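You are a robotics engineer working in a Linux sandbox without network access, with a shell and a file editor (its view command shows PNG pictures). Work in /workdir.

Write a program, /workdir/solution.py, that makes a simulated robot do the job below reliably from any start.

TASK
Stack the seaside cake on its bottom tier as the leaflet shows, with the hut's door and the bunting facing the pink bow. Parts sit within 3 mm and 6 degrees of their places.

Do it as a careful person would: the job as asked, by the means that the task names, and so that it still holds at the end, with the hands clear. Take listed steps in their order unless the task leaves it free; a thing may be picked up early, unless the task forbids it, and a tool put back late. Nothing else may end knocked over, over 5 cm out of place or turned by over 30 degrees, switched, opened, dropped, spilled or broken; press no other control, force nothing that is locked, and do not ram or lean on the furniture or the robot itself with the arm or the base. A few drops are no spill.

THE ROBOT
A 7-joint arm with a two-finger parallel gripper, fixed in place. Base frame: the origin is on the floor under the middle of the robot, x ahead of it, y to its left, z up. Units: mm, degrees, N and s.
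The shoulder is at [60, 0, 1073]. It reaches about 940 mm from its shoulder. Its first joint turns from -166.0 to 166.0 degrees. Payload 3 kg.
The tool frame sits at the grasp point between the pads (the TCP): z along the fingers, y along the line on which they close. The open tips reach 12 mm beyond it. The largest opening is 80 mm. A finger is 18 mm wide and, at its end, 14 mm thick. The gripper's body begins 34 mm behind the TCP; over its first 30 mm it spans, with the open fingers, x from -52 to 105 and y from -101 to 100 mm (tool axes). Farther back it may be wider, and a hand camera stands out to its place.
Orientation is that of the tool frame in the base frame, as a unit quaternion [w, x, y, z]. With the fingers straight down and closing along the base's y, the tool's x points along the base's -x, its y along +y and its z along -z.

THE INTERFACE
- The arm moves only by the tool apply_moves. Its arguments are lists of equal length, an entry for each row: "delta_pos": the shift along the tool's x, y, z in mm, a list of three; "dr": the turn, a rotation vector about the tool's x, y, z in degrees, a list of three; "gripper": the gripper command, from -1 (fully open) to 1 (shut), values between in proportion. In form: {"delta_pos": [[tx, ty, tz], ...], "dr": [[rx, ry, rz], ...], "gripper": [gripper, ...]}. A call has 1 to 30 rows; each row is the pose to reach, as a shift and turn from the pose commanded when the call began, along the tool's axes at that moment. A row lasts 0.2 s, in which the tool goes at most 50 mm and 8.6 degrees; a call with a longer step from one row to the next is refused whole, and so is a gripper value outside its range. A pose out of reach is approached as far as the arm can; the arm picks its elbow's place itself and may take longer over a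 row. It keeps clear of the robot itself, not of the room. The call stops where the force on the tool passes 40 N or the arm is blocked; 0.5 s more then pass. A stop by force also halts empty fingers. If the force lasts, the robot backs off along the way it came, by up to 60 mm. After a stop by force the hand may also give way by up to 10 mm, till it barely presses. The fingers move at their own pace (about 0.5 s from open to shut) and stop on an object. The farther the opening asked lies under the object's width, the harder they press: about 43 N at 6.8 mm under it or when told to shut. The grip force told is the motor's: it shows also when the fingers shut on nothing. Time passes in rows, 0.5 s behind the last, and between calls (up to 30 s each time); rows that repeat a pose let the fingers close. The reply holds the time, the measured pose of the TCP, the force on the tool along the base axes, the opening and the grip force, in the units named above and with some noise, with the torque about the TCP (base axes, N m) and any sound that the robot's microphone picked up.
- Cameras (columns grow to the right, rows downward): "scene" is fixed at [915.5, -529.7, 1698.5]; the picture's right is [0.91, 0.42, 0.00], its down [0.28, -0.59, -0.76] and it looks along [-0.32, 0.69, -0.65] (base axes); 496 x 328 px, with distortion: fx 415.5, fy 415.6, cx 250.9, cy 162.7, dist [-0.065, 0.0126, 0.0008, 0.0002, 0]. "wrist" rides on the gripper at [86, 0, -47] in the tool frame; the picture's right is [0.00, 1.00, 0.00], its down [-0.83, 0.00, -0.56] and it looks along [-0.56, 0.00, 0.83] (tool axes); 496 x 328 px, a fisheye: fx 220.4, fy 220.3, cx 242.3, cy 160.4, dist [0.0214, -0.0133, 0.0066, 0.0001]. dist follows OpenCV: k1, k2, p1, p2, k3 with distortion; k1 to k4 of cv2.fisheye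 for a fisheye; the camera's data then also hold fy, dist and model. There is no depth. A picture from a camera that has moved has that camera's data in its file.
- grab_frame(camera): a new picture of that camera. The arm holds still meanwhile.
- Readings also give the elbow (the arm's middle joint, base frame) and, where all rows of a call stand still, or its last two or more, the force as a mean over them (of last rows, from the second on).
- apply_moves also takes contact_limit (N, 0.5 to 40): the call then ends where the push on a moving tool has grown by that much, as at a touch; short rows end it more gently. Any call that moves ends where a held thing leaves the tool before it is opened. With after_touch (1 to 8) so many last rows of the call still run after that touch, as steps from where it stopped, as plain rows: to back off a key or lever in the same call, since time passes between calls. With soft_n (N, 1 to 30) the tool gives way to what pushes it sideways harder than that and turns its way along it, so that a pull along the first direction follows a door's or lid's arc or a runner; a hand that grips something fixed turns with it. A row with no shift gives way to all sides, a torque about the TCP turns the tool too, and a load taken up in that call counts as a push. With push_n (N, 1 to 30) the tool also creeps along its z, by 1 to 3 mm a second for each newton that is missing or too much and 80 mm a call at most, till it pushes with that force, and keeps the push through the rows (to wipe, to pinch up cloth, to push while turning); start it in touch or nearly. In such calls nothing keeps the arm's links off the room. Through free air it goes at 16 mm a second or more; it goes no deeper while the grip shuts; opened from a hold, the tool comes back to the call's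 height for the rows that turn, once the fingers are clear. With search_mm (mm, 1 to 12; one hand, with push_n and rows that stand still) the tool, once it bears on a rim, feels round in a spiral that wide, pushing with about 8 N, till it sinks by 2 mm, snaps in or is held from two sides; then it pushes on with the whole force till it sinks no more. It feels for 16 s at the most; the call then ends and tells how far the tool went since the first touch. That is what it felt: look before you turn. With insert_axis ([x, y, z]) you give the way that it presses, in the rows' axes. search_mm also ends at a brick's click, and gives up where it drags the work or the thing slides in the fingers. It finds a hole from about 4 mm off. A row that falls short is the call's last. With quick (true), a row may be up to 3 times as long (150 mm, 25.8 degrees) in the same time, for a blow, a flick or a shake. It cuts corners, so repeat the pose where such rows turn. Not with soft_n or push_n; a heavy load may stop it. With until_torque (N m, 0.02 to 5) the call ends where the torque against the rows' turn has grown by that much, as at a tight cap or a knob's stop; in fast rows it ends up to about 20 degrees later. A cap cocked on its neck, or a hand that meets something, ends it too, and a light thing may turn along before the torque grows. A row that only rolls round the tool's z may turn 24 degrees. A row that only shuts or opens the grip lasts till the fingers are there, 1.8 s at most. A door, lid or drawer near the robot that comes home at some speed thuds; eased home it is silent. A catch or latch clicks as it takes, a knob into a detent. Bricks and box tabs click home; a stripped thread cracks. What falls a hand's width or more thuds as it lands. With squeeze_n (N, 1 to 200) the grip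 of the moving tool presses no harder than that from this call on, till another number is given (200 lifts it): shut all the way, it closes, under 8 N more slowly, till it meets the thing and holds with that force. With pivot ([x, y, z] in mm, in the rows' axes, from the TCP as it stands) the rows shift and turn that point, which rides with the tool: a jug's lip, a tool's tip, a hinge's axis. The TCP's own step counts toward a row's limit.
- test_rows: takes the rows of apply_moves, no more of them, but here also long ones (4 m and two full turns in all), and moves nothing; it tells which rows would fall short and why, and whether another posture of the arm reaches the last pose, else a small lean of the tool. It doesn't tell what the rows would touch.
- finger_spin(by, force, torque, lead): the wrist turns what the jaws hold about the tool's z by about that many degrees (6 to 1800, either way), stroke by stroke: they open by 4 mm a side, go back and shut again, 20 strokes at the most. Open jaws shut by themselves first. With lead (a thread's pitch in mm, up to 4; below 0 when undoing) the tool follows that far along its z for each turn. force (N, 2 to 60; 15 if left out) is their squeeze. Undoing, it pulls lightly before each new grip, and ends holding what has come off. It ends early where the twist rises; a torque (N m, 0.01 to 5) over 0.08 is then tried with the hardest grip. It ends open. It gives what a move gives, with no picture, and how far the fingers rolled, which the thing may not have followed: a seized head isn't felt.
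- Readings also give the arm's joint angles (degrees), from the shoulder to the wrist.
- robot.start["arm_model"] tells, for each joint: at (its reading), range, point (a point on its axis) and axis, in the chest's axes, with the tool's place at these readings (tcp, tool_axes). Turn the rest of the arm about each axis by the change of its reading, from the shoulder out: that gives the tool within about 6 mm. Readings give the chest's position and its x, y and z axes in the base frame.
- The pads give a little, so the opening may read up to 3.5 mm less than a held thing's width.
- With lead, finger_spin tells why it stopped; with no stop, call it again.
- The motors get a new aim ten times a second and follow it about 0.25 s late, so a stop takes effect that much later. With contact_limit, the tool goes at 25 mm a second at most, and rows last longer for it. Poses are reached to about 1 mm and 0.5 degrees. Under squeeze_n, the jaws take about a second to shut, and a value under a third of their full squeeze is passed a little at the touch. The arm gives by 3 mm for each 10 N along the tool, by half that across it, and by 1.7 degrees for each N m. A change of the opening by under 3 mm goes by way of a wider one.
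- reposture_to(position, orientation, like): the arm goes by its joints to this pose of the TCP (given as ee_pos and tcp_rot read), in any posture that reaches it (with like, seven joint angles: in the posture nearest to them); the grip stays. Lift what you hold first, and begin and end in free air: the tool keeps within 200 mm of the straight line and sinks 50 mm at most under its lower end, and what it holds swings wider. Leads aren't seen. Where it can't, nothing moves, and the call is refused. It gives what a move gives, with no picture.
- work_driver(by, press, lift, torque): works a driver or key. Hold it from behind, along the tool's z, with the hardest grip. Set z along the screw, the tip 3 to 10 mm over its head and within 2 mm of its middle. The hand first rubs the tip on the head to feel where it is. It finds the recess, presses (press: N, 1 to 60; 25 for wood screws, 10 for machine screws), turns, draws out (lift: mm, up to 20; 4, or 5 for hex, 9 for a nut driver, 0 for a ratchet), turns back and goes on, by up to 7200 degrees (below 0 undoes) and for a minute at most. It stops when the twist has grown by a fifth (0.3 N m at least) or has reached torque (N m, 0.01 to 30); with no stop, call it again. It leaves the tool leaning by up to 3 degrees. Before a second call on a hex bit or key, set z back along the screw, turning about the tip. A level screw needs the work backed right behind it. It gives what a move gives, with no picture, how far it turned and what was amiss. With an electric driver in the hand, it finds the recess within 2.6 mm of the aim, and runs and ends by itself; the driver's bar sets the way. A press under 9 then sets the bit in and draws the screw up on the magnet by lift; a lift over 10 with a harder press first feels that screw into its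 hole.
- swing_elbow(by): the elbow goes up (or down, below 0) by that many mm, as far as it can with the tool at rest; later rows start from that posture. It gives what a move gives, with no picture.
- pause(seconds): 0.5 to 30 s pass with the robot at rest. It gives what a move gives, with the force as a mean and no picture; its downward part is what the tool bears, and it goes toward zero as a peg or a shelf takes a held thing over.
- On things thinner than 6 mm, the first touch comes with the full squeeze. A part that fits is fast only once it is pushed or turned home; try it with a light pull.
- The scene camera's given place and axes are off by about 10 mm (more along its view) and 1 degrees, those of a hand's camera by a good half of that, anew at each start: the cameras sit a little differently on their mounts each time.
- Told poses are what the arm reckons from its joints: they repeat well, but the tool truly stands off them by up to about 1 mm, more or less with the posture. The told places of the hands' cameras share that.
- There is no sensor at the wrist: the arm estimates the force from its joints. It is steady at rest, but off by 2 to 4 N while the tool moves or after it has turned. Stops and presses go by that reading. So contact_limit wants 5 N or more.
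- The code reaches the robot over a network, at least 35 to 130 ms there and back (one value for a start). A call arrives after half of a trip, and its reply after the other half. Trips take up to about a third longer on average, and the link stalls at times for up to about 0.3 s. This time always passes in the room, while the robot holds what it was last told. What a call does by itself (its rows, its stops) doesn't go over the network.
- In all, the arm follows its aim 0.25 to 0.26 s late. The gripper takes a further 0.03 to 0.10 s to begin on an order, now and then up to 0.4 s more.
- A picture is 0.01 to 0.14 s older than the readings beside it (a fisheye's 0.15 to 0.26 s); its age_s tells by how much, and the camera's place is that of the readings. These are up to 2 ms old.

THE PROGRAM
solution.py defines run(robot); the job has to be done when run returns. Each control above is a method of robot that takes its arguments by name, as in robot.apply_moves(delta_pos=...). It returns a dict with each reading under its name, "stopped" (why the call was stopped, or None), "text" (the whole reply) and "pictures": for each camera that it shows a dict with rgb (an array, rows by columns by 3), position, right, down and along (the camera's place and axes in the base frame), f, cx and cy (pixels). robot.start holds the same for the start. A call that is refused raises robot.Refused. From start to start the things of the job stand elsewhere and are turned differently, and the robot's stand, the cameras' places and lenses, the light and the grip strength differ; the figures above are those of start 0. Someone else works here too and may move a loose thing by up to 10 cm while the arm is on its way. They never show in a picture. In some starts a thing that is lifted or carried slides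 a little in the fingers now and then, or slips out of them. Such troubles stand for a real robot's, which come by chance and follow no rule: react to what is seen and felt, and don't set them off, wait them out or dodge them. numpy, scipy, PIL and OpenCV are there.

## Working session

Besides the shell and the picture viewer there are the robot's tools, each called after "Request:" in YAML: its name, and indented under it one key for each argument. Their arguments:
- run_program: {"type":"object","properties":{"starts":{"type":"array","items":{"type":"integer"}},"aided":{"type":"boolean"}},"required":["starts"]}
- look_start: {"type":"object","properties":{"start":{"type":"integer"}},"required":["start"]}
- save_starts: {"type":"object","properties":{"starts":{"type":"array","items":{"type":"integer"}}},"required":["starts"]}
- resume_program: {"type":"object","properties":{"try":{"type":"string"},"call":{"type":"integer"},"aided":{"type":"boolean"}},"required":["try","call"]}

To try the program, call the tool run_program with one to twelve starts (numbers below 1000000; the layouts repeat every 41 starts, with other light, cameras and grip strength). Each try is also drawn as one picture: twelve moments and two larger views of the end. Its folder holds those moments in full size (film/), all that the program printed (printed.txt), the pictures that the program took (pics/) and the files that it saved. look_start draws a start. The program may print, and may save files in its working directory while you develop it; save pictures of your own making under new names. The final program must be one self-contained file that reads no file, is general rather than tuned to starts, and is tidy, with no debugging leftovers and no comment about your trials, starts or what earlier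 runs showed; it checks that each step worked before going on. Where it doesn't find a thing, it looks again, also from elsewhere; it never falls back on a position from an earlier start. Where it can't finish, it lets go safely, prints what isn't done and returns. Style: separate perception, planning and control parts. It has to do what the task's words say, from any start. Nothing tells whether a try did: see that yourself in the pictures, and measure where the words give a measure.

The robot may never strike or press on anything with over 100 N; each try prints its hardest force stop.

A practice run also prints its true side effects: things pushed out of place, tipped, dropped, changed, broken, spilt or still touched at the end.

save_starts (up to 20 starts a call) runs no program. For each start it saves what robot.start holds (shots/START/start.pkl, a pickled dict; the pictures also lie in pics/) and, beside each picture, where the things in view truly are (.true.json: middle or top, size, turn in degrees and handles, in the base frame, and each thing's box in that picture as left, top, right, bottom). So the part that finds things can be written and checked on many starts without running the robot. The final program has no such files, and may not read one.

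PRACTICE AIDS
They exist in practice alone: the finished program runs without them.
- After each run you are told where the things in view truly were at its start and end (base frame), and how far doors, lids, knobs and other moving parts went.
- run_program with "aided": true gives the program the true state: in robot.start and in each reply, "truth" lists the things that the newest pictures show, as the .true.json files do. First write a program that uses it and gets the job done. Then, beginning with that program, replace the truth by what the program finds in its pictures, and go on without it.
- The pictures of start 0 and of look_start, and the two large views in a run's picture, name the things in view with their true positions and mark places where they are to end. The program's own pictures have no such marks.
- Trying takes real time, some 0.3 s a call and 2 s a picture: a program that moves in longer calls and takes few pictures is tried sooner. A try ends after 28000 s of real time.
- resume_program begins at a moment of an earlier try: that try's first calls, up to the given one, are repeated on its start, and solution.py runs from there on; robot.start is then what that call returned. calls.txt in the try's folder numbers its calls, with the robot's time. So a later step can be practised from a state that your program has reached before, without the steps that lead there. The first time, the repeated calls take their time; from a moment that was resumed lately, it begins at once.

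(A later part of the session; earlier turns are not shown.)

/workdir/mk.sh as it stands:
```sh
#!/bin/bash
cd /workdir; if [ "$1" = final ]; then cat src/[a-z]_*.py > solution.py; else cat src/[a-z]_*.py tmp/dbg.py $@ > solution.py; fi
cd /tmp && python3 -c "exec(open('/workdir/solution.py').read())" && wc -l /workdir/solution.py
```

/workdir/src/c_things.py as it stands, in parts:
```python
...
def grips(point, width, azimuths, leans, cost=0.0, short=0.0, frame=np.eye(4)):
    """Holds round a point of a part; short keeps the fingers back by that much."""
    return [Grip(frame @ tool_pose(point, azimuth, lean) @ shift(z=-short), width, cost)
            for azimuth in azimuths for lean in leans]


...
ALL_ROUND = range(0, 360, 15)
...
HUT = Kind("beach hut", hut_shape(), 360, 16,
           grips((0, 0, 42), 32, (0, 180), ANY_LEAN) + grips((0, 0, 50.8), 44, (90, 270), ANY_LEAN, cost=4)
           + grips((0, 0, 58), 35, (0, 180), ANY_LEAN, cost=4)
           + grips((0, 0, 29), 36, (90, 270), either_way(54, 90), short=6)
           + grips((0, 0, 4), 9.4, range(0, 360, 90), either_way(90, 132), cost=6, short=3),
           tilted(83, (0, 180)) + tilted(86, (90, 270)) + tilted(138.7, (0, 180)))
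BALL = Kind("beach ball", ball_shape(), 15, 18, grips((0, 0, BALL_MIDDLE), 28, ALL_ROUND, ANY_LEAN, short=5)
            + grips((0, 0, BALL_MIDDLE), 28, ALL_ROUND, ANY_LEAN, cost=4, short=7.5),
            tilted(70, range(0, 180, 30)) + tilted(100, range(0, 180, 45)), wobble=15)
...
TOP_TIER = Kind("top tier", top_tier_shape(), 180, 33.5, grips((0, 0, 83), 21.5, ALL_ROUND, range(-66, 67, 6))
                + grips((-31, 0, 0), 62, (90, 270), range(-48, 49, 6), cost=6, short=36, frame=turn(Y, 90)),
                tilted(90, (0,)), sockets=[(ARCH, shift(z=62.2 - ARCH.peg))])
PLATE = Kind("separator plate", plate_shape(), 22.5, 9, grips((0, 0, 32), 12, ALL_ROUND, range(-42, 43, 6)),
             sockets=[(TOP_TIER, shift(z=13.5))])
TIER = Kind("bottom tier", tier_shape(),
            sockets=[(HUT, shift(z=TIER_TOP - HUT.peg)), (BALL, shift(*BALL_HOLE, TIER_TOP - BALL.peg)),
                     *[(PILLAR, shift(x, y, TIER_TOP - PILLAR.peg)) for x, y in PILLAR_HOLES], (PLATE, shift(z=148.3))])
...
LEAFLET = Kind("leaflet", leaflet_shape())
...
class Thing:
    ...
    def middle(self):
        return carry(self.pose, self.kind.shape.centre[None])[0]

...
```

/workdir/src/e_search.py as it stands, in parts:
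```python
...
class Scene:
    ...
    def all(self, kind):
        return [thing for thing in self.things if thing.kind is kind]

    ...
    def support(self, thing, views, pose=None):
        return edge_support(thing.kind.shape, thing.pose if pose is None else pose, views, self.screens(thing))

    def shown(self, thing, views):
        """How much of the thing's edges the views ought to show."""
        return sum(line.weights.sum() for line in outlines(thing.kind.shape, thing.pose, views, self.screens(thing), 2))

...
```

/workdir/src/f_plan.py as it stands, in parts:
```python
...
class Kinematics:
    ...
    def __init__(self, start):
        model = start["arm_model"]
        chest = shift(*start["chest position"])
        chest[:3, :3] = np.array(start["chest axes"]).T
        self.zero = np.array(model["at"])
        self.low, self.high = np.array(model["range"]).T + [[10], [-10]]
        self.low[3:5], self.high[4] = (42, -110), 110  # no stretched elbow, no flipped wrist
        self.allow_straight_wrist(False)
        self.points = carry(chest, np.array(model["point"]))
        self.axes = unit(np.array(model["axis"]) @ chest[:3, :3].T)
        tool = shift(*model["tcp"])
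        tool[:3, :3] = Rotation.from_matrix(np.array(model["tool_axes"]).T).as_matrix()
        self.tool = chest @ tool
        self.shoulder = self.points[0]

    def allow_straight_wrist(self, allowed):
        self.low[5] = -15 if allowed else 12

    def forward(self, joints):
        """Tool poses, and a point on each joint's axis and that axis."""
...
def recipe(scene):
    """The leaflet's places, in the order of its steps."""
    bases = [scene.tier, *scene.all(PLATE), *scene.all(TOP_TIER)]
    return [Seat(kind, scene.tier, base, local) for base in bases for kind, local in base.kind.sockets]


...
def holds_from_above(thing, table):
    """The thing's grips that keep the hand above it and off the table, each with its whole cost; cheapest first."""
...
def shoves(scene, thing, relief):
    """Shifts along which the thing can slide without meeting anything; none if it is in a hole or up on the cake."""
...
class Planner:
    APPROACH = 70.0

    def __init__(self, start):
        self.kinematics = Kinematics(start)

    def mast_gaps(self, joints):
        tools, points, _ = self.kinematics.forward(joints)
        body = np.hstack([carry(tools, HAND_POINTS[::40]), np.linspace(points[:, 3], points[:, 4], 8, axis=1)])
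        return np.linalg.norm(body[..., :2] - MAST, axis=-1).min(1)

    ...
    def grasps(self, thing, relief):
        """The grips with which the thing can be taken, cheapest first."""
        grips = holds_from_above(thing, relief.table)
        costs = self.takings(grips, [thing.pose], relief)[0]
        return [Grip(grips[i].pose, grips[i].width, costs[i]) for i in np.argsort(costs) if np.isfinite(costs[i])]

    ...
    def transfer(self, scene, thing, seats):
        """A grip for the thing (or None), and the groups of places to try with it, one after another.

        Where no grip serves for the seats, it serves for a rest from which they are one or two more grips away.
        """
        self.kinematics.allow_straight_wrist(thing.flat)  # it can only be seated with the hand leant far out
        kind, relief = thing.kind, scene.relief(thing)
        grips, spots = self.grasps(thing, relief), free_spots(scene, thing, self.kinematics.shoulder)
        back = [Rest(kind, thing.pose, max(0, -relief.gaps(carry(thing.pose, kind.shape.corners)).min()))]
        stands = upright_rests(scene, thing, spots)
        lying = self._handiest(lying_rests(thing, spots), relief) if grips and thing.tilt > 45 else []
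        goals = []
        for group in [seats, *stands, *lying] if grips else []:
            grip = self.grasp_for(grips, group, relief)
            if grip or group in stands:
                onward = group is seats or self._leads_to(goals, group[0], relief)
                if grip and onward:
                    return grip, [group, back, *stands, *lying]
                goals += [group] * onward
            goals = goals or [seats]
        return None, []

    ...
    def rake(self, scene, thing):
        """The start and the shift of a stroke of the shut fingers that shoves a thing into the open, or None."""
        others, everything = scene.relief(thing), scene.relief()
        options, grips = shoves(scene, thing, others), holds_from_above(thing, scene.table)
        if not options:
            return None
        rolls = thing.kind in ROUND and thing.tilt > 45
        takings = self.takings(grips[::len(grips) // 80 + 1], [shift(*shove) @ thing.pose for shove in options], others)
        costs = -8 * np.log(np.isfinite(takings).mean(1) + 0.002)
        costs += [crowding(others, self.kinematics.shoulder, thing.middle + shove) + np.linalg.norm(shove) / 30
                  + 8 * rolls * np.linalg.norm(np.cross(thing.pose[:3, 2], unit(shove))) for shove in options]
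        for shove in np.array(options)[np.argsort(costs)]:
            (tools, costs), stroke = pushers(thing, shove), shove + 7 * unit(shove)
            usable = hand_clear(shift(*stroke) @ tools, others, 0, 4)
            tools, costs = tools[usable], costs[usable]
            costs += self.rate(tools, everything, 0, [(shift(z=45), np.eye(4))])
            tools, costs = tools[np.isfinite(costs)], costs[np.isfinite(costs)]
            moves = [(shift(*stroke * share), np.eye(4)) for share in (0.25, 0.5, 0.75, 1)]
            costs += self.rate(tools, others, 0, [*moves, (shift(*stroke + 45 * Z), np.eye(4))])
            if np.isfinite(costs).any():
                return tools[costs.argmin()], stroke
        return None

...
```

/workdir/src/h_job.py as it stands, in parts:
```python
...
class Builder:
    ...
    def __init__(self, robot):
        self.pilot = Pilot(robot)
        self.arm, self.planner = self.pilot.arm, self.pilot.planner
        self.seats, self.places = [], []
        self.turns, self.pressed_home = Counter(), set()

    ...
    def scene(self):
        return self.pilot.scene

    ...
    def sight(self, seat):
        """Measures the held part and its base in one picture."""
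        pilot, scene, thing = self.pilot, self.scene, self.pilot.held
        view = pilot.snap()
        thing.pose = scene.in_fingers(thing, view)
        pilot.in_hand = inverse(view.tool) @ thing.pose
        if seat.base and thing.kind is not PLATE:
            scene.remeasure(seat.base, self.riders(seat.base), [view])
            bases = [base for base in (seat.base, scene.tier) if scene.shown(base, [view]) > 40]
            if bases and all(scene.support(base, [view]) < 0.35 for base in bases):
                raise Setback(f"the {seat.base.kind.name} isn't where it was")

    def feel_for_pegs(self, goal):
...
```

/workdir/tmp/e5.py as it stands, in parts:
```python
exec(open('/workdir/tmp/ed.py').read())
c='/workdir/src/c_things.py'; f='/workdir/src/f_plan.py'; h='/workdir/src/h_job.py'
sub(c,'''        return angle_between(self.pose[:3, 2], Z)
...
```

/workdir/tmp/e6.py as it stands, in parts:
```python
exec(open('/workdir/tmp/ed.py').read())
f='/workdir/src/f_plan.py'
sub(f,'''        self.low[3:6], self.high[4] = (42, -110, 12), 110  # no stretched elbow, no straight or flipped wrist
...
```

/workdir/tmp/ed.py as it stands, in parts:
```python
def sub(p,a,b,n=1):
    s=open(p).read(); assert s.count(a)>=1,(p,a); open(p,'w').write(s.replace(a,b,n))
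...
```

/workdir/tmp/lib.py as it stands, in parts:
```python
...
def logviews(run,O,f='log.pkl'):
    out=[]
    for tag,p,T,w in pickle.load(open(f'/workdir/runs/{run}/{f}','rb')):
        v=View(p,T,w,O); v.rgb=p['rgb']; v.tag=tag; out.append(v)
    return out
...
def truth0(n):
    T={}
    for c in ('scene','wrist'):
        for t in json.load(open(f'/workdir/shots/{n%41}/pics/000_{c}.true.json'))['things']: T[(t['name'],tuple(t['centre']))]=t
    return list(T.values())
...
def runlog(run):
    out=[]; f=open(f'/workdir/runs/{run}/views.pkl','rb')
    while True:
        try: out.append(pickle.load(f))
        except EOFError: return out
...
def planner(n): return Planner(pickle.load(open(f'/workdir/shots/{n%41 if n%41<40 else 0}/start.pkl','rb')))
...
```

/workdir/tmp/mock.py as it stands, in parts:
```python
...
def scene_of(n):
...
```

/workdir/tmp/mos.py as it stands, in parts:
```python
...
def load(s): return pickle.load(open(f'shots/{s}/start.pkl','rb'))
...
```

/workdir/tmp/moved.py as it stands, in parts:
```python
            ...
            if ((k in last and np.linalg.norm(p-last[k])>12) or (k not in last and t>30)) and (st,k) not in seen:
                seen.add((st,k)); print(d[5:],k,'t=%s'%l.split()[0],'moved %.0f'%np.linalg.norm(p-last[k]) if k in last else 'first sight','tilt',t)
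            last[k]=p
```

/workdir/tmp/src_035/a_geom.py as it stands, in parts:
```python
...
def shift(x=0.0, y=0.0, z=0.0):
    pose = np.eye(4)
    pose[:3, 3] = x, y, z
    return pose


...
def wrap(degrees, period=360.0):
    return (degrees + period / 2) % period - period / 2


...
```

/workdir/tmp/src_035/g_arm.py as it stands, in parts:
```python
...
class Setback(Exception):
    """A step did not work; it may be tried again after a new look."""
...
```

View /workdir/tmp/s.png

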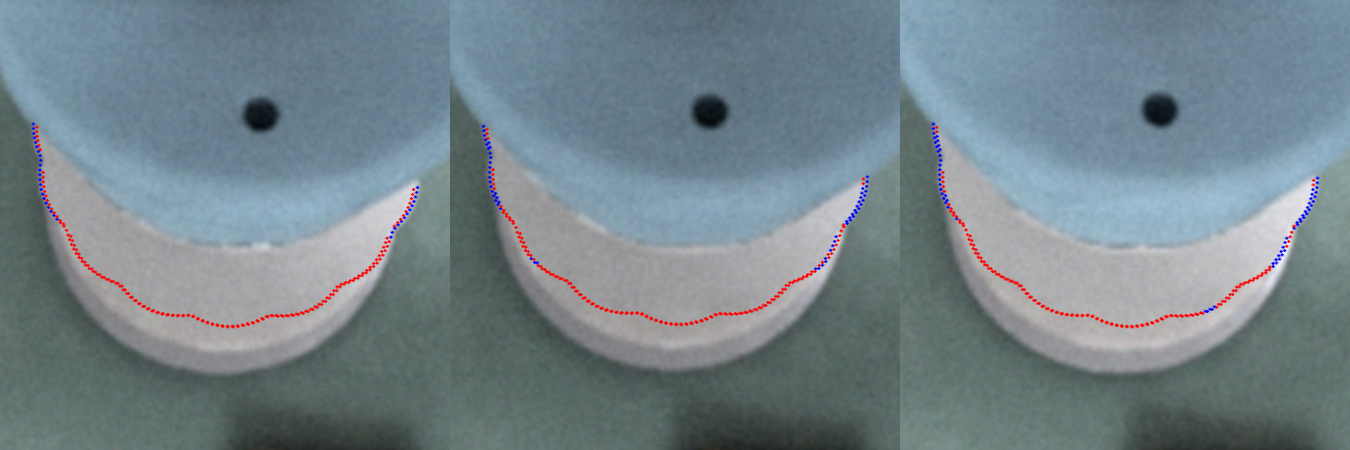

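```bash
cd /workdir; cp -r src tmp/src_038; python3 - <<'EOF'
exec(open('/workdir/tmp/ed.py').read())
p='/workdir/src/h_job.py'
sub(p,'''            bases = [base for base in (seat.base, scene.tier) if scene.shown(base, [view]) > 40]
            if bases and all(scene.support(base, [view]) < 0.35 for base in bases):
                raise Setback(f"the {seat.base.kind.name} isn't where it was")
''','''            support = max(scene.support(base, [view]) for base in (seat.base, scene.tier))
            if support < 0.35 and scene.shown(scene.tier, [view]) > 40 and seat not in self.doubted:
                self.doubted.add(seat)  # after the review that follows, touch decides
                raise Setback(f"the {seat.base.kind.name} doesn't seem to be where it was")
''')
sub(p,"self.turns, self.pressed_home = Counter(), set()","self.turns, self.pressed_home, self.doubted = Counter(), set(), set()")
EOF
cat tmp/rnd2.py; cat tmp/mock.py; cat > tmp/k1.py <<'EOF'
import sys; sys.argv=sys.argv[:1]
exec(open('/workdir/tmp/lib.py').read())
P=planner(12); K=P.kinematics
print(K.points.round(0)); print(K.axes.round(2)); print(K.low,K.high,K.zero)
st=pickle.load(open('/workdir/shots/12/start.pkl','rb')); print(st['arm_model']['range'])
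for e in (42,35,30,25,20,10,0):
    T,p,a=K.forward(np.array([[0,60,0,e,0,40,0.]])); print(e,np.linalg.norm(p[0,5]-p[0,0]).round(), np.linalg.norm(p[0,4]-p[0,0]).round(), np.linalg.norm(T[0,:3,3]-p[0,5]).round())
D={}
for n in range(40):
    for t in truth0(n):
        D.setdefault(t['name'],[]).append(round(np.hypot(t['centre'][0]-60,t['centre'][1])))
for k,v in D.items(): print(k,sorted(set(v))[-10:],min(v))
EOF
OMP_NUM_THREADS=1 python3 tmp/k1.py
```

```text
import sys; A=sys.argv[1:]; sys.argv=sys.argv[:1]
exec(open('/workdir/tmp/why.py').read().replace('A=sys.argv[1:]; ','').split('\nif A:')[0])
def setup(seed,kinds):
    rng=np.random.default_rng(seed); n=int(rng.integers(40)); kind=KINDS[kinds[seed%len(kinds)]]; sc=scene_of(n); seats=recipe(sc)
    idx=[i for i,s in enumerate(seats) if s.kind is kind]; k=idx[int(rng.integers(len(idx)))]; used=[]
    for s in seats[:k]:
        t=[t for t in sc.all(s.kind) if t not in used][0]; used.append(t); t.pose=s.pose; s.filled=t
    th=[t for t in sc.all(kind) if t not in used][0]; rel=sc.relief(th); m=th.middle.copy()
    while True:
        u=rng.uniform(); a=rng.uniform(0,6.3); xy=(m*(1-u)+sc.tier.middle*u)[:2]+rng.uniform(10,110)*np.array([np.cos(a),np.sin(a)])
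        lay(sc,th,kind.lying[int(rng.integers(min(4,len(kind.lying))))] if kind.lying else Z,xy,rng.uniform(0,360))
        P=carry(th.pose,np.vstack([kind.shape.skin,kind.shape.corners])); P[:,2]=sc.table
        if rel.gaps(P,2).min()>-1 and sc.beyond_table(P).max()<0: break
    return n,sc,th,[s for s in seats if s.kind is kind and not s.filled],[t for t in sc.things if t not in used and t is not th and t.kind in PARTS]
if __name__=='__main__':
    ims=[]; C=Counter()
    for seed in eval(A[0]):
        n,sc,th,seats,loose=setup(seed,A[1].split(',')); P=planner(n); log=[]; t0=time.time(); pic=plan_pic(sc,400); res='loop'
        for k in range(6):
            g,pl=P.transfer(sc,th,seats)
            if g: res='ok'; log.append('seat' if pl[0] is seats else 'park'); break
            has=bool(P.grasps(th,sc.relief(th)))
            if k==0:
                bl=[t.kind.name for t in loose if np.linalg.norm(t.middle-th.middle)<220 and P.grasps(th,sc.relief(th,t))] if not has else ['HASGRASP']; log.append(bl)
            r=P.rake(sc,th)
            if not r: res='stuck'; break
            s=r[1]; th.pose=shift(*(s-7*unit(s)))@th.pose; log.append('rake%.0f'%(np.linalg.norm(s)-7))
        C[th.kind.name,res]+=1
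        if len(log)>1 or res!='ok': print(seed,'L%d'%n,th.kind.name,res,log,'%.0fs'%(time.time()-t0),flush=True)
        if res!='ok' and len(ims)<12: cv2.putText(pic,str(seed),(5,25),0,0.8,(255,255,255),2); ims.append(pic); sheet(ims,4,'/workdir/tmp/s_%s.png'%A[2])
    print(sorted(C.items()))
exec(open('/workdir/tmp/lib.py').read())
class Refused(Exception): pass
class Mock:
    Refused=Refused
    def __init__(s,n):
        s.start=pickle.load(open(f'/workdir/shots/{n}/start.pkl','rb')); s.K=Kinematics(s.start); s.T=Pose(s.start); s.j=np.array(s.start['joint angles'],float); s.w=80; s.width=0; s.calls=0; s.notes=[]
    def reply(s,stopped=None):
        x,y,z,w=Rotation.from_matrix(s.T[:3,:3]).as_quat(); s.calls+=1
        return {'ee_pos':s.T[:3,3].tolist(),'tcp_rot':[w,x,y,z],'joint angles':s.j.tolist(),'gripper_width':s.w,'stopped':stopped}
    def apply_moves(s,delta_pos,dr,gripper,**o):
        T0=s.T; rows=np.c_[delta_pos,dr]; prev=np.eye(4)
        for r in rows:
            d=difference(prev,nudge(r)); prev=nudge(r)
            if np.linalg.norm(d[:3])>50 or np.linalg.norm(d[3:])>8.6: s.notes.append('LONG ROW %s'%d.round(1))
        for r in rows[::4].tolist()+[rows[-1]]:
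            s.T=T0@nudge(r); j,sp=s.K.solve(s.T[None],s.j[None]); 
            if sp[0]<-9: s.notes.append('spare %.0f'%sp[0])
            else: s.j=j[0]
        s.w=max((1-gripper[-1])*40,s.width if gripper[-1]>0.999 else 0); return s.reply()
    def reposture_to(s,position,orientation,like):
        s.j=np.array(like); return s.reply()
def scene_of(n):
    tr=truth0(n); th=truethings(tr); tier=[t for t in th if t.kind is TIER][0]; R=[t for t in th if t.kind is RACK][0].pose
    R=max((R@turn(Z,a) for a in (0,90,180,270)),key=lambda R:R[:3,0]@unit(tier.pose[:3,3]-R[:3,3]))
    sc=Scene(tier.pose,ConvexHull(carry(R,box((-420,870),(-140,580),(0,)))[:,:2])); sc.things+=[t for t in th if t is not tier]
    sc.things.append(Thing(LEAFLET,R@at(-40,415,0,0)))
    for t in tr:
        if t['tilt']>5:
            k=KINDS[t['name']]; up={70:k.lying[0],83:k.lying[1],86:k.lying[2]}.get(t['tilt'],tilted(t['tilt'],(0,))[0])
            sc.things.append(Thing(k)); lay(sc,sc.things[-1],up,t['centre'][:2],t['yaw'])
    return sc
def lay(sc,th,up,xy,yaw):
    p=turn(Z,yaw)@swing(up,Z); c=carry(p,th.kind.shape.centre[None])[0]
    th.pose=shift(xy[0]-c[0],xy[1]-c[1],sc.table-carry(p,th.kind.shape.corners)[:,2].min())@p
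Pilot.snap=lambda s: type('V',(),{'tool':s.arm.pose})
Scene.locate=lambda s,t,v: True
Scene.gone_from=lambda s,t,v: False
Scene.fitted=lambda s,t,v,f,pose=None,**k: t.pose if pose is None else pose
Scene.support=lambda *a,**k: 1
Builder.feel_for_pegs=lambda s,g: g
def _press(s,depth,force):
    b=s.builder; z=b.seat_z+(s.aim[2,3]-b.pilot.held.pose[2,3]); s.slide(shift(z=z-s.aim[2,3])@s.aim,5); return True
Arm.press=_press
_pl=Planner.placings
def simulate(n,change=None,verbose=False):
    r=Mock(n); b=Builder(r); b.arm.builder=b; sc=scene_of(n); log=[]
    if change: log.append(change(sc))
    def survey():
        p=b.pilot; p.overviews(p.azimuth(sc.tier.middle),p.SWEEPS[0]); p.scene=sc
        v=p.close_views(sc.tier.pose[:3,3]+TIER_TOP*Z,p.GAUGING)
        if len(v)<5: log.append('gauge%d'%len(v))
    b.pilot.survey=survey; b.SETBACKS=1; b.ROUNDS=14
    pick=b.pick; sight=b.sight; cv=b.pilot.close_views
    def cv_(t,w,*a):
        v=cv(t,w,*a)
        if len(v)<len(w): log.append('views%d/%d'%(len(v),len(w)))
        return v
    b.pilot.close_views=cv_
    def pick_(th,g):
        r.width=g.width; lean=angle_between(g.pose[:3,2],-Z)
        if g.cost>2.5 or lean>25 or verbose: log.append('%s w%d %.0f/%.0f'%(th.kind.name.split()[-1],g.width,angle_between((th.pose@g.pose)[:3,2],-Z),lean))
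        pick(th,g)
    def sight_(seat):
        b.seat_z=seat.pose[2,3]
        if not seat.base and log[-1:]!=['park']: log.append('park')
    b.pick=pick_; b.sight=sight_
    def pr(s): 
        if 'SETBACK '+s not in log: log.append('SETBACK '+s)
    globals()['print']=pr
    try: un=b.build()
    finally: del globals()['print']
    return un,log+sorted(set(r.notes))[:3],b
if __name__=='__main__' and len(sys.argv)>1:
    for n in eval(sys.argv[1]):
        t0=time.time(); un,log,b=simulate(n); print(n,'FAIL '+un[0] if un else 'ok',log,'%.0fs'%(time.time()-t0),flush=True)
[[  60.    0. 1073.]
 [  60.    0. 1073.]
 [  20. -138. 1354.]
 [  39.  -67. 1392.]
 [ 140.  301. 1302.]
 [ 140.  301. 1302.]
 [ 164.  386. 1196.]]
[[ 0.    0.    1.  ]
 [-0.96  0.28  0.  ]
 [-0.13 -0.44  0.89]
 [-0.96  0.26 -0.01]
 [ 0.24  0.87 -0.43]
 [-0.96  0.27  0.  ]
 [-0.    0.   -1.  ]]
[-154.  -89. -154.   42. -110.   12. -199.] [154.  89. 154. 164. 110. 169. 109.] [ 73.7  -27.17   1.1  142.43   0.64  64.69  74.51]
[[-164.0, 164.0], [-99.0, 99.0], [-164.0, 164.0], [6.0, 174.0], [-164.0, 164.0], [-33.0, 179.0], [-209.0, 119.0]]
42 713.0 713.0 225.0
35 718.0 718.0 225.0
30 719.0 719.0 225.0
25 719.0 719.0 225.0
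20 718.0 718.0 225.0
10 712.0 712.0 225.0
0 700.0 700.0 225.0
bottom tier [634, 643, 650, 659, 662, 664, 674, 686, 698, 703] 426
cake pillar [641, 661, 675, 676, 680, 692, 712, 731, 745, 782] 371
separator plate [749, 751, 757, 761, 788, 793, 807, 816, 828, 841] 583
top tier [857, 860, 876, 879, 880, 881, 883, 886, 888, 889] 632
beach hut [727, 754, 801, 803, 807, 808, 820, 844, 854, 869] 363
beach ball [747, 753, 762, 763, 774, 782, 796, 800, 817, 850] 445
bunting arch [670, 679, 692, 694, 704, 709, 724, 732, 749, 773] 441
leaflet [838, 859, 959] 838
```

```bash
cd /workdir; cat > tmp/mv.py <<'EOF'
import sys; AA=sys.argv[1:]; sys.argv=sys.argv[:1]
exec(open('/workdir/tmp/lib.py').read())
import os
seen=set()
for run in sorted(glob.glob('/workdir/runs/'+AA[0])):
    run=run.split('/')[-1]; n=int(run.split('start')[1])
    if not os.path.exists(f'/workdir/runs/{run}/views.pkl') or n%41==40: continue
    try: L=runlog(run)
    except Exception as e: continue
    T0={}
    for t in truth0(n): T0.setdefault(t['name'],[]).append(t)
    held=set()
    for i,d in enumerate(L):
        if d.get('held') is not None and d['scene']: held.add(d['scene']['things'][d['held']][0])
        for t in d.get('truth') or []:
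            if t['name'] in held or t['name'] not in T0 or (n,t['name']) in seen: continue
            t0=min(T0[t['name']],key=lambda s:np.linalg.norm(np.subtract(s['centre'],t['centre'])))
            dd=np.subtract(t['centre'],t0['centre'])
            if np.linalg.norm(dd)>12:
                seen.add((n,t['name'])); r=lambda t:round(np.hypot(t['centre'][0]-60,t['centre'][1]))
                print(run,i,'t%.0f'%d.get('t',0),t['name'],'moved %.0f'%np.linalg.norm(dd[:2]),'r',r(t0),'->',r(t),'tilt',t0['tilt'],t['tilt'],'dyaw %.0f'%wrap(t['yaw']-t0['yaw']))
EOF
OMP_NUM_THREADS=1 python3 tmp/mv.py '0[23]*' | cut -c1-130
```

```text
022_start44 53 t471 top tier moved 155 r 876 -> 748 tilt 0 90 dyaw 51
023_start135 12 t125 beach hut moved 73 r 467 -> 450 tilt 0 83 dyaw 37
023_start135 28 t286 beach ball moved 131 r 630 -> 622 tilt 0 93 dyaw 80
023_start41 11 t110 beach hut moved 294 r 530 -> 248 tilt 0 83 dyaw 119
023_start41 54 t484 cake pillar moved 114 r 557 -> 576 tilt 0 0 dyaw -78
023_start41 90 t850 separator plate moved 288 r 715 -> 584 tilt 0 13 dyaw -30
024_start143 10 t101 beach hut moved 96 r 820 -> 739 tilt 0 86 dyaw -81
024_start151 18 t169 beach ball moved 81 r 653 -> 708 tilt 0 70 dyaw -57
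024_start80 10 t113 beach hut moved 98 r 606 -> 513 tilt 86 86 dyaw 3
030_start210 16 t136 beach ball moved 85 r 547 -> 556 tilt 0 70 dyaw -39
030_start255 9 t73 bottom tier moved 57 r 629 -> 633 tilt 0 0 dyaw 0
030_start273 46 t399 separator plate moved 81 r 619 -> 673 tilt 0 0 dyaw -5
034_start304 16 t137 beach ball moved 52 r 445 -> 478 tilt 0 70 dyaw -36
034_start305 10 t85 beach hut moved 90 r 487 -> 474 tilt 0 83 dyaw 93
034_start311 47 t460 separator plate moved 51 r 655 -> 649 tilt 0 0 dyaw -34
035_start314 49 t445 separator plate moved 65 r 619 -> 668 tilt 0 0 dyaw 0
035_start317 47 t502 beach ball moved 277 r 711 -> 517 tilt 70 70 dyaw -105
035_start318 21 t169 beach ball moved 54 r 502 -> 547 tilt 0 70 dyaw 10
036_start322 60 t573 bunting arch moved 152 r 505 -> 633 tilt 2 89 dyaw 15
036_start323 59 t541 bunting arch moved 176 r 709 -> 534 tilt 2 89 dyaw 91
036_start324 59 t572 bunting arch moved 41 r 679 -> 639 tilt 2 89 dyaw 8
036_start325 60 t558 bunting arch moved 177 r 704 -> 828 tilt 2 89 dyaw -25
036_start328 59 t572 bunting arch moved 169 r 626 -> 514 tilt 2 142 dyaw 94
036_start332 59 t532 bunting arch moved 166 r 651 -> 817 tilt 2 89 dyaw -153
036_start333 52 t490 top tier moved 80 r 634 -> 661 tilt 0 0 dyaw 3
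036_start333 64 t598 bunting arch moved 84 r 441 -> 483 tilt 2 83 dyaw 83
036_start334 69 t643 bunting arch moved 60 r 523 -> 584 tilt 2 95 dyaw 145
038_start320 10 t80 beach hut moved 73 r 470 -> 507 tilt 0 86 dyaw 16
038_start321 59 t582 bunting arch moved 67 r 662 -> 720 tilt 2 108 dyaw 140
038_start326 10 t101 beach hut moved 139 r 606 -> 471 tilt 86 86 dyaw -3
038_start326 66 t670 bunting arch moved 67 r 626 -> 596 tilt 2 89 dyaw 17
038_start329 70 t646 bunting arch moved 85 r 679 -> 745 tilt 2 89 dyaw 158
038_start330 60 t571 bunting arch moved 82 r 505 -> 524 tilt 2 90 dyaw 164
038_start331 60 t592 bunting arch moved 142 r 732 -> 630 tilt 2 90 dyaw -6
038_start339 16 t137 beach ball moved 67 r 701 -> 646 tilt 0 180 dyaw -70
038_start339 73 t692 bunting arch moved 85 r 749 -> 688 tilt 2 90 dyaw -49
038_start340 46 t426 separator plate moved 72 r 828 -> 889 tilt 0 0 dyaw -8
```

```bash
cd /workdir; python3 - <<'EOF'
exec(open('/workdir/tmp/ed.py').read())
p='/workdir/src/f_plan.py'
sub(p,'''        self.low[3:5], self.high[4] = (42, -110), 110  # no stretched elbow, no flipped wrist
        self.allow_straight_wrist(False)
''','''        self.low[4], self.high[4] = -110, 110  # no flipped wrist
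        self.allow_straight(elbow=False, wrist=False)
''')
sub(p,'''    def allow_straight_wrist(self, allowed):
        self.low[5] = -15 if allowed else 12
''','''    def allow_straight(self, elbow, wrist):
        """Sets whether these joints may be stretched all but straight."""
        self.low[3], self.low[5] = 31 if elbow else 42, -15 if wrist else 12
''')
sub(p,'''        self.kinematics.allow_straight_wrist(thing.flat)  # it can only be seated with the hand leant far out
        kind, relief = thing.kind, scene.relief(thing)
''','''        far = np.linalg.norm(thing.middle - self.kinematics.shoulder) > self.EASY_REACH
        self.kinematics.allow_straight(elbow=far, wrist=far or thing.flat)  # a flat part is seated with a leant hand
        kind, relief = thing.kind, scene.relief(thing)
''')
sub(p,"    APPROACH = 70.0\n","    APPROACH, EASY_REACH = 70.0, 932.0\n")
sub(p,'''        options, grips = shoves(scene, thing, others), holds_from_above(thing, scene.table)
        if not options:
''','''        grips, out = holds_from_above(thing, scene.table), thing.middle - self.kinematics.shoulder
        limit = max(self.EASY_REACH - 40, np.linalg.norm(out) - 10)
        options = [shove for shove in shoves(scene, thing, others) if np.linalg.norm(out + shove) < limit]
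        if not options:
''')
p='/workdir/src/c_things.py'
sub(p,'''grips((0, 0, 32), 12, ALL_ROUND, range(-42, 43, 6)),
''','''grips((0, 0, 32), 12, ALL_ROUND, range(-42, 43, 6))
             + grips((0, 0, 37), 12, ALL_ROUND, (42, 48), cost=5, short=6),
''')
EOF
cat > tmp/far.py <<'EOF'
import sys; AA=sys.argv[1:]; sys.argv=sys.argv[:1]
exec(open('/workdir/tmp/rnd2.py').read().split("if __name__")[0])
n=12; P=planner(n)
for name,up in (('separator plate',Z),('top tier',Z),('beach hut',Z),('beach hut',HUT.lying[0]),('beach ball',BALL.lying[0]),('beach ball',Z)):
    kind=KINDS[name]; out=[]
    for r in (870,885,892,900,910,920):
        res=''
        for yaw in (0,80,200,290):
            sc=scene_of(n); seats=recipe(sc); k=[i for i,s in enumerate(seats) if s.kind is kind][0]; used=[]
            for s in seats[:k]:
                t=[t for t in sc.all(s.kind) if t not in used][0]; used.append(t); t.pose=s.pose; s.filled=t
            th=sc.all(kind)[0]; a=np.radians(82)
            for t in sc.things:
                if t not in used and t is not th and t.kind in (PLATE,TOP_TIER,LEAFLET): t.pose=shift(0,-2000,0)@t.pose
            if kind is TOP_TIER or kind is PLATE or 1: lay(sc,th,up,(60+r*np.cos(a),r*np.sin(a)),yaw)
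            g,pl=P.transfer(sc,th,[seats[k]]); res+='-' if not g else 'S' if pl[0][0].base else 'p'
        out.append('%d:%s'%(r,res))
    print(name,up.round(1),out,flush=True)
EOF
OMP_NUM_THREADS=1 python3 tmp/far.py
```

```text
separator plate [0. 0. 1.] ['870:SSSS', '885:SSSS', '892:-SSS', '900:----', '910:----', '920:----']
top tier [0. 0. 1.] ['870:SSSS', '885:SSSS', '892:SSSS', '900:SSSS', '910:----', '920:----']
beach hut [0. 0. 1.] ['870:-SSS', '885:----', '892:----', '900:----', '910:----', '920:----']
beach hut [1.  0.  0.1] ['870:----', '885:----', '892:----', '900:----', '910:----', '920:----']
beach ball [0.9 0.  0.3] ['870:----', '885:----', '892:----', '900:----', '910:----', '920:----']
beach ball [0. 0. 1.] ['870:----', '885:----', '892:----', '900:----', '910:----', '920:----']
```

```bash
cd /workdir; cat > tmp/far.py <<'EOF'
import sys; AA=sys.argv[1:]; sys.argv=sys.argv[:1]
exec(open('/workdir/tmp/rnd2.py').read().split("if __name__")[0])
n=12; P=planner(n)
sc=scene_of(n); print([(t.kind.name,t.middle.round()) for t in sc.things])
for name,up in (('separator plate',Z),('top tier',Z),('beach hut',Z),('beach hut',HUT.lying[0]),('beach ball',BALL.lying[0]),('beach ball',Z)):
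    kind=KINDS[name]; out=[]
    for r in (850,870,885,892,900,910):
        res=''
        for yaw in (0,50,110,200,290):
            sc=scene_of(n); seats=recipe(sc); k=[i for i,s in enumerate(seats) if s.kind is kind][0]; used=[]
            for s in seats[:k]:
                t=[t for t in sc.all(s.kind) if t not in used][0]; used.append(t); t.pose=s.pose; s.filled=t
            th=sc.all(kind)[0]; a=np.radians(70)
            for t in sc.things:
                if t not in used and t is not th and t.kind is not TIER: t.pose=shift(0,-2000,0)@t.pose
            lay(sc,th,up,(60+r*np.cos(a),r*np.sin(a)),yaw)
            g,pl=P.transfer(sc,th,[seats[k]]); res+=('-' if not P.grasps(th,sc.relief(th)) else 'g') if not g else 'S' if pl[0][0].base else 'p'
        out.append('%d:%s'%(r,res))
    print(name,up.round(1),out,flush=True)
EOF
OMP_NUM_THREADS=1 python3 tmp/far.py
```

```text
[('bottom tier', array([374., 551., 780.])), ('cake pillar', array([ 96., 629., 802.])), ('cake pillar', array([141., 584., 802.])), ('cake pillar', array([141., 675., 802.])), ('cake pillar', array([186., 629., 802.])), ('separator plate', array([208., 815., 764.])), ('top tier', array([603., 490., 796.])), ('beach hut', array([336., 377., 775.])), ('beach ball', array([628., 273., 762.])), ('bunting arch', array([517., 326., 799.])), ('pillar block', array([141., 629., 755.])), ('foam block', array([490., 299., 752.])), ('leaflet', array([393., 937., 873.]))]
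separator plate [0. 0. 1.] ['850:SSSSS', '870:SSSSS', '885:-----', '892:-----', '900:-----', '910:-----']
top tier [0. 0. 1.] ['850:SSSSS', '870:SSSSS', '885:SSSSS', '892:SSSSS', '900:pSSSS', '910:-----']
beach hut [0. 0. 1.] ['850:pSSSS', '870:pSSpS', '885:SSSpS', '892:pS---', '900:-----', '910:-----']
beach hut [1.  0.  0.1] ['850:-SSpp', '870:-SSpp', '885:-SS-p', '892:-SS-p', '900:-S---', '910:-----']
beach ball [0.9 0.  0.3] ['850:pSSpp', '870:pSSpp', '885:-Sp--', '892:-----', '900:-----', '910:-----']
beach ball [0. 0. 1.] ['850:SSSSS', '870:SSSSS', '885:SSSSS', '892:SSSSS', '900:-----', '910:-----']
```

```bash
cd /workdir; ./mk.sh
```

```text
2069 /workdir/solution.py
```

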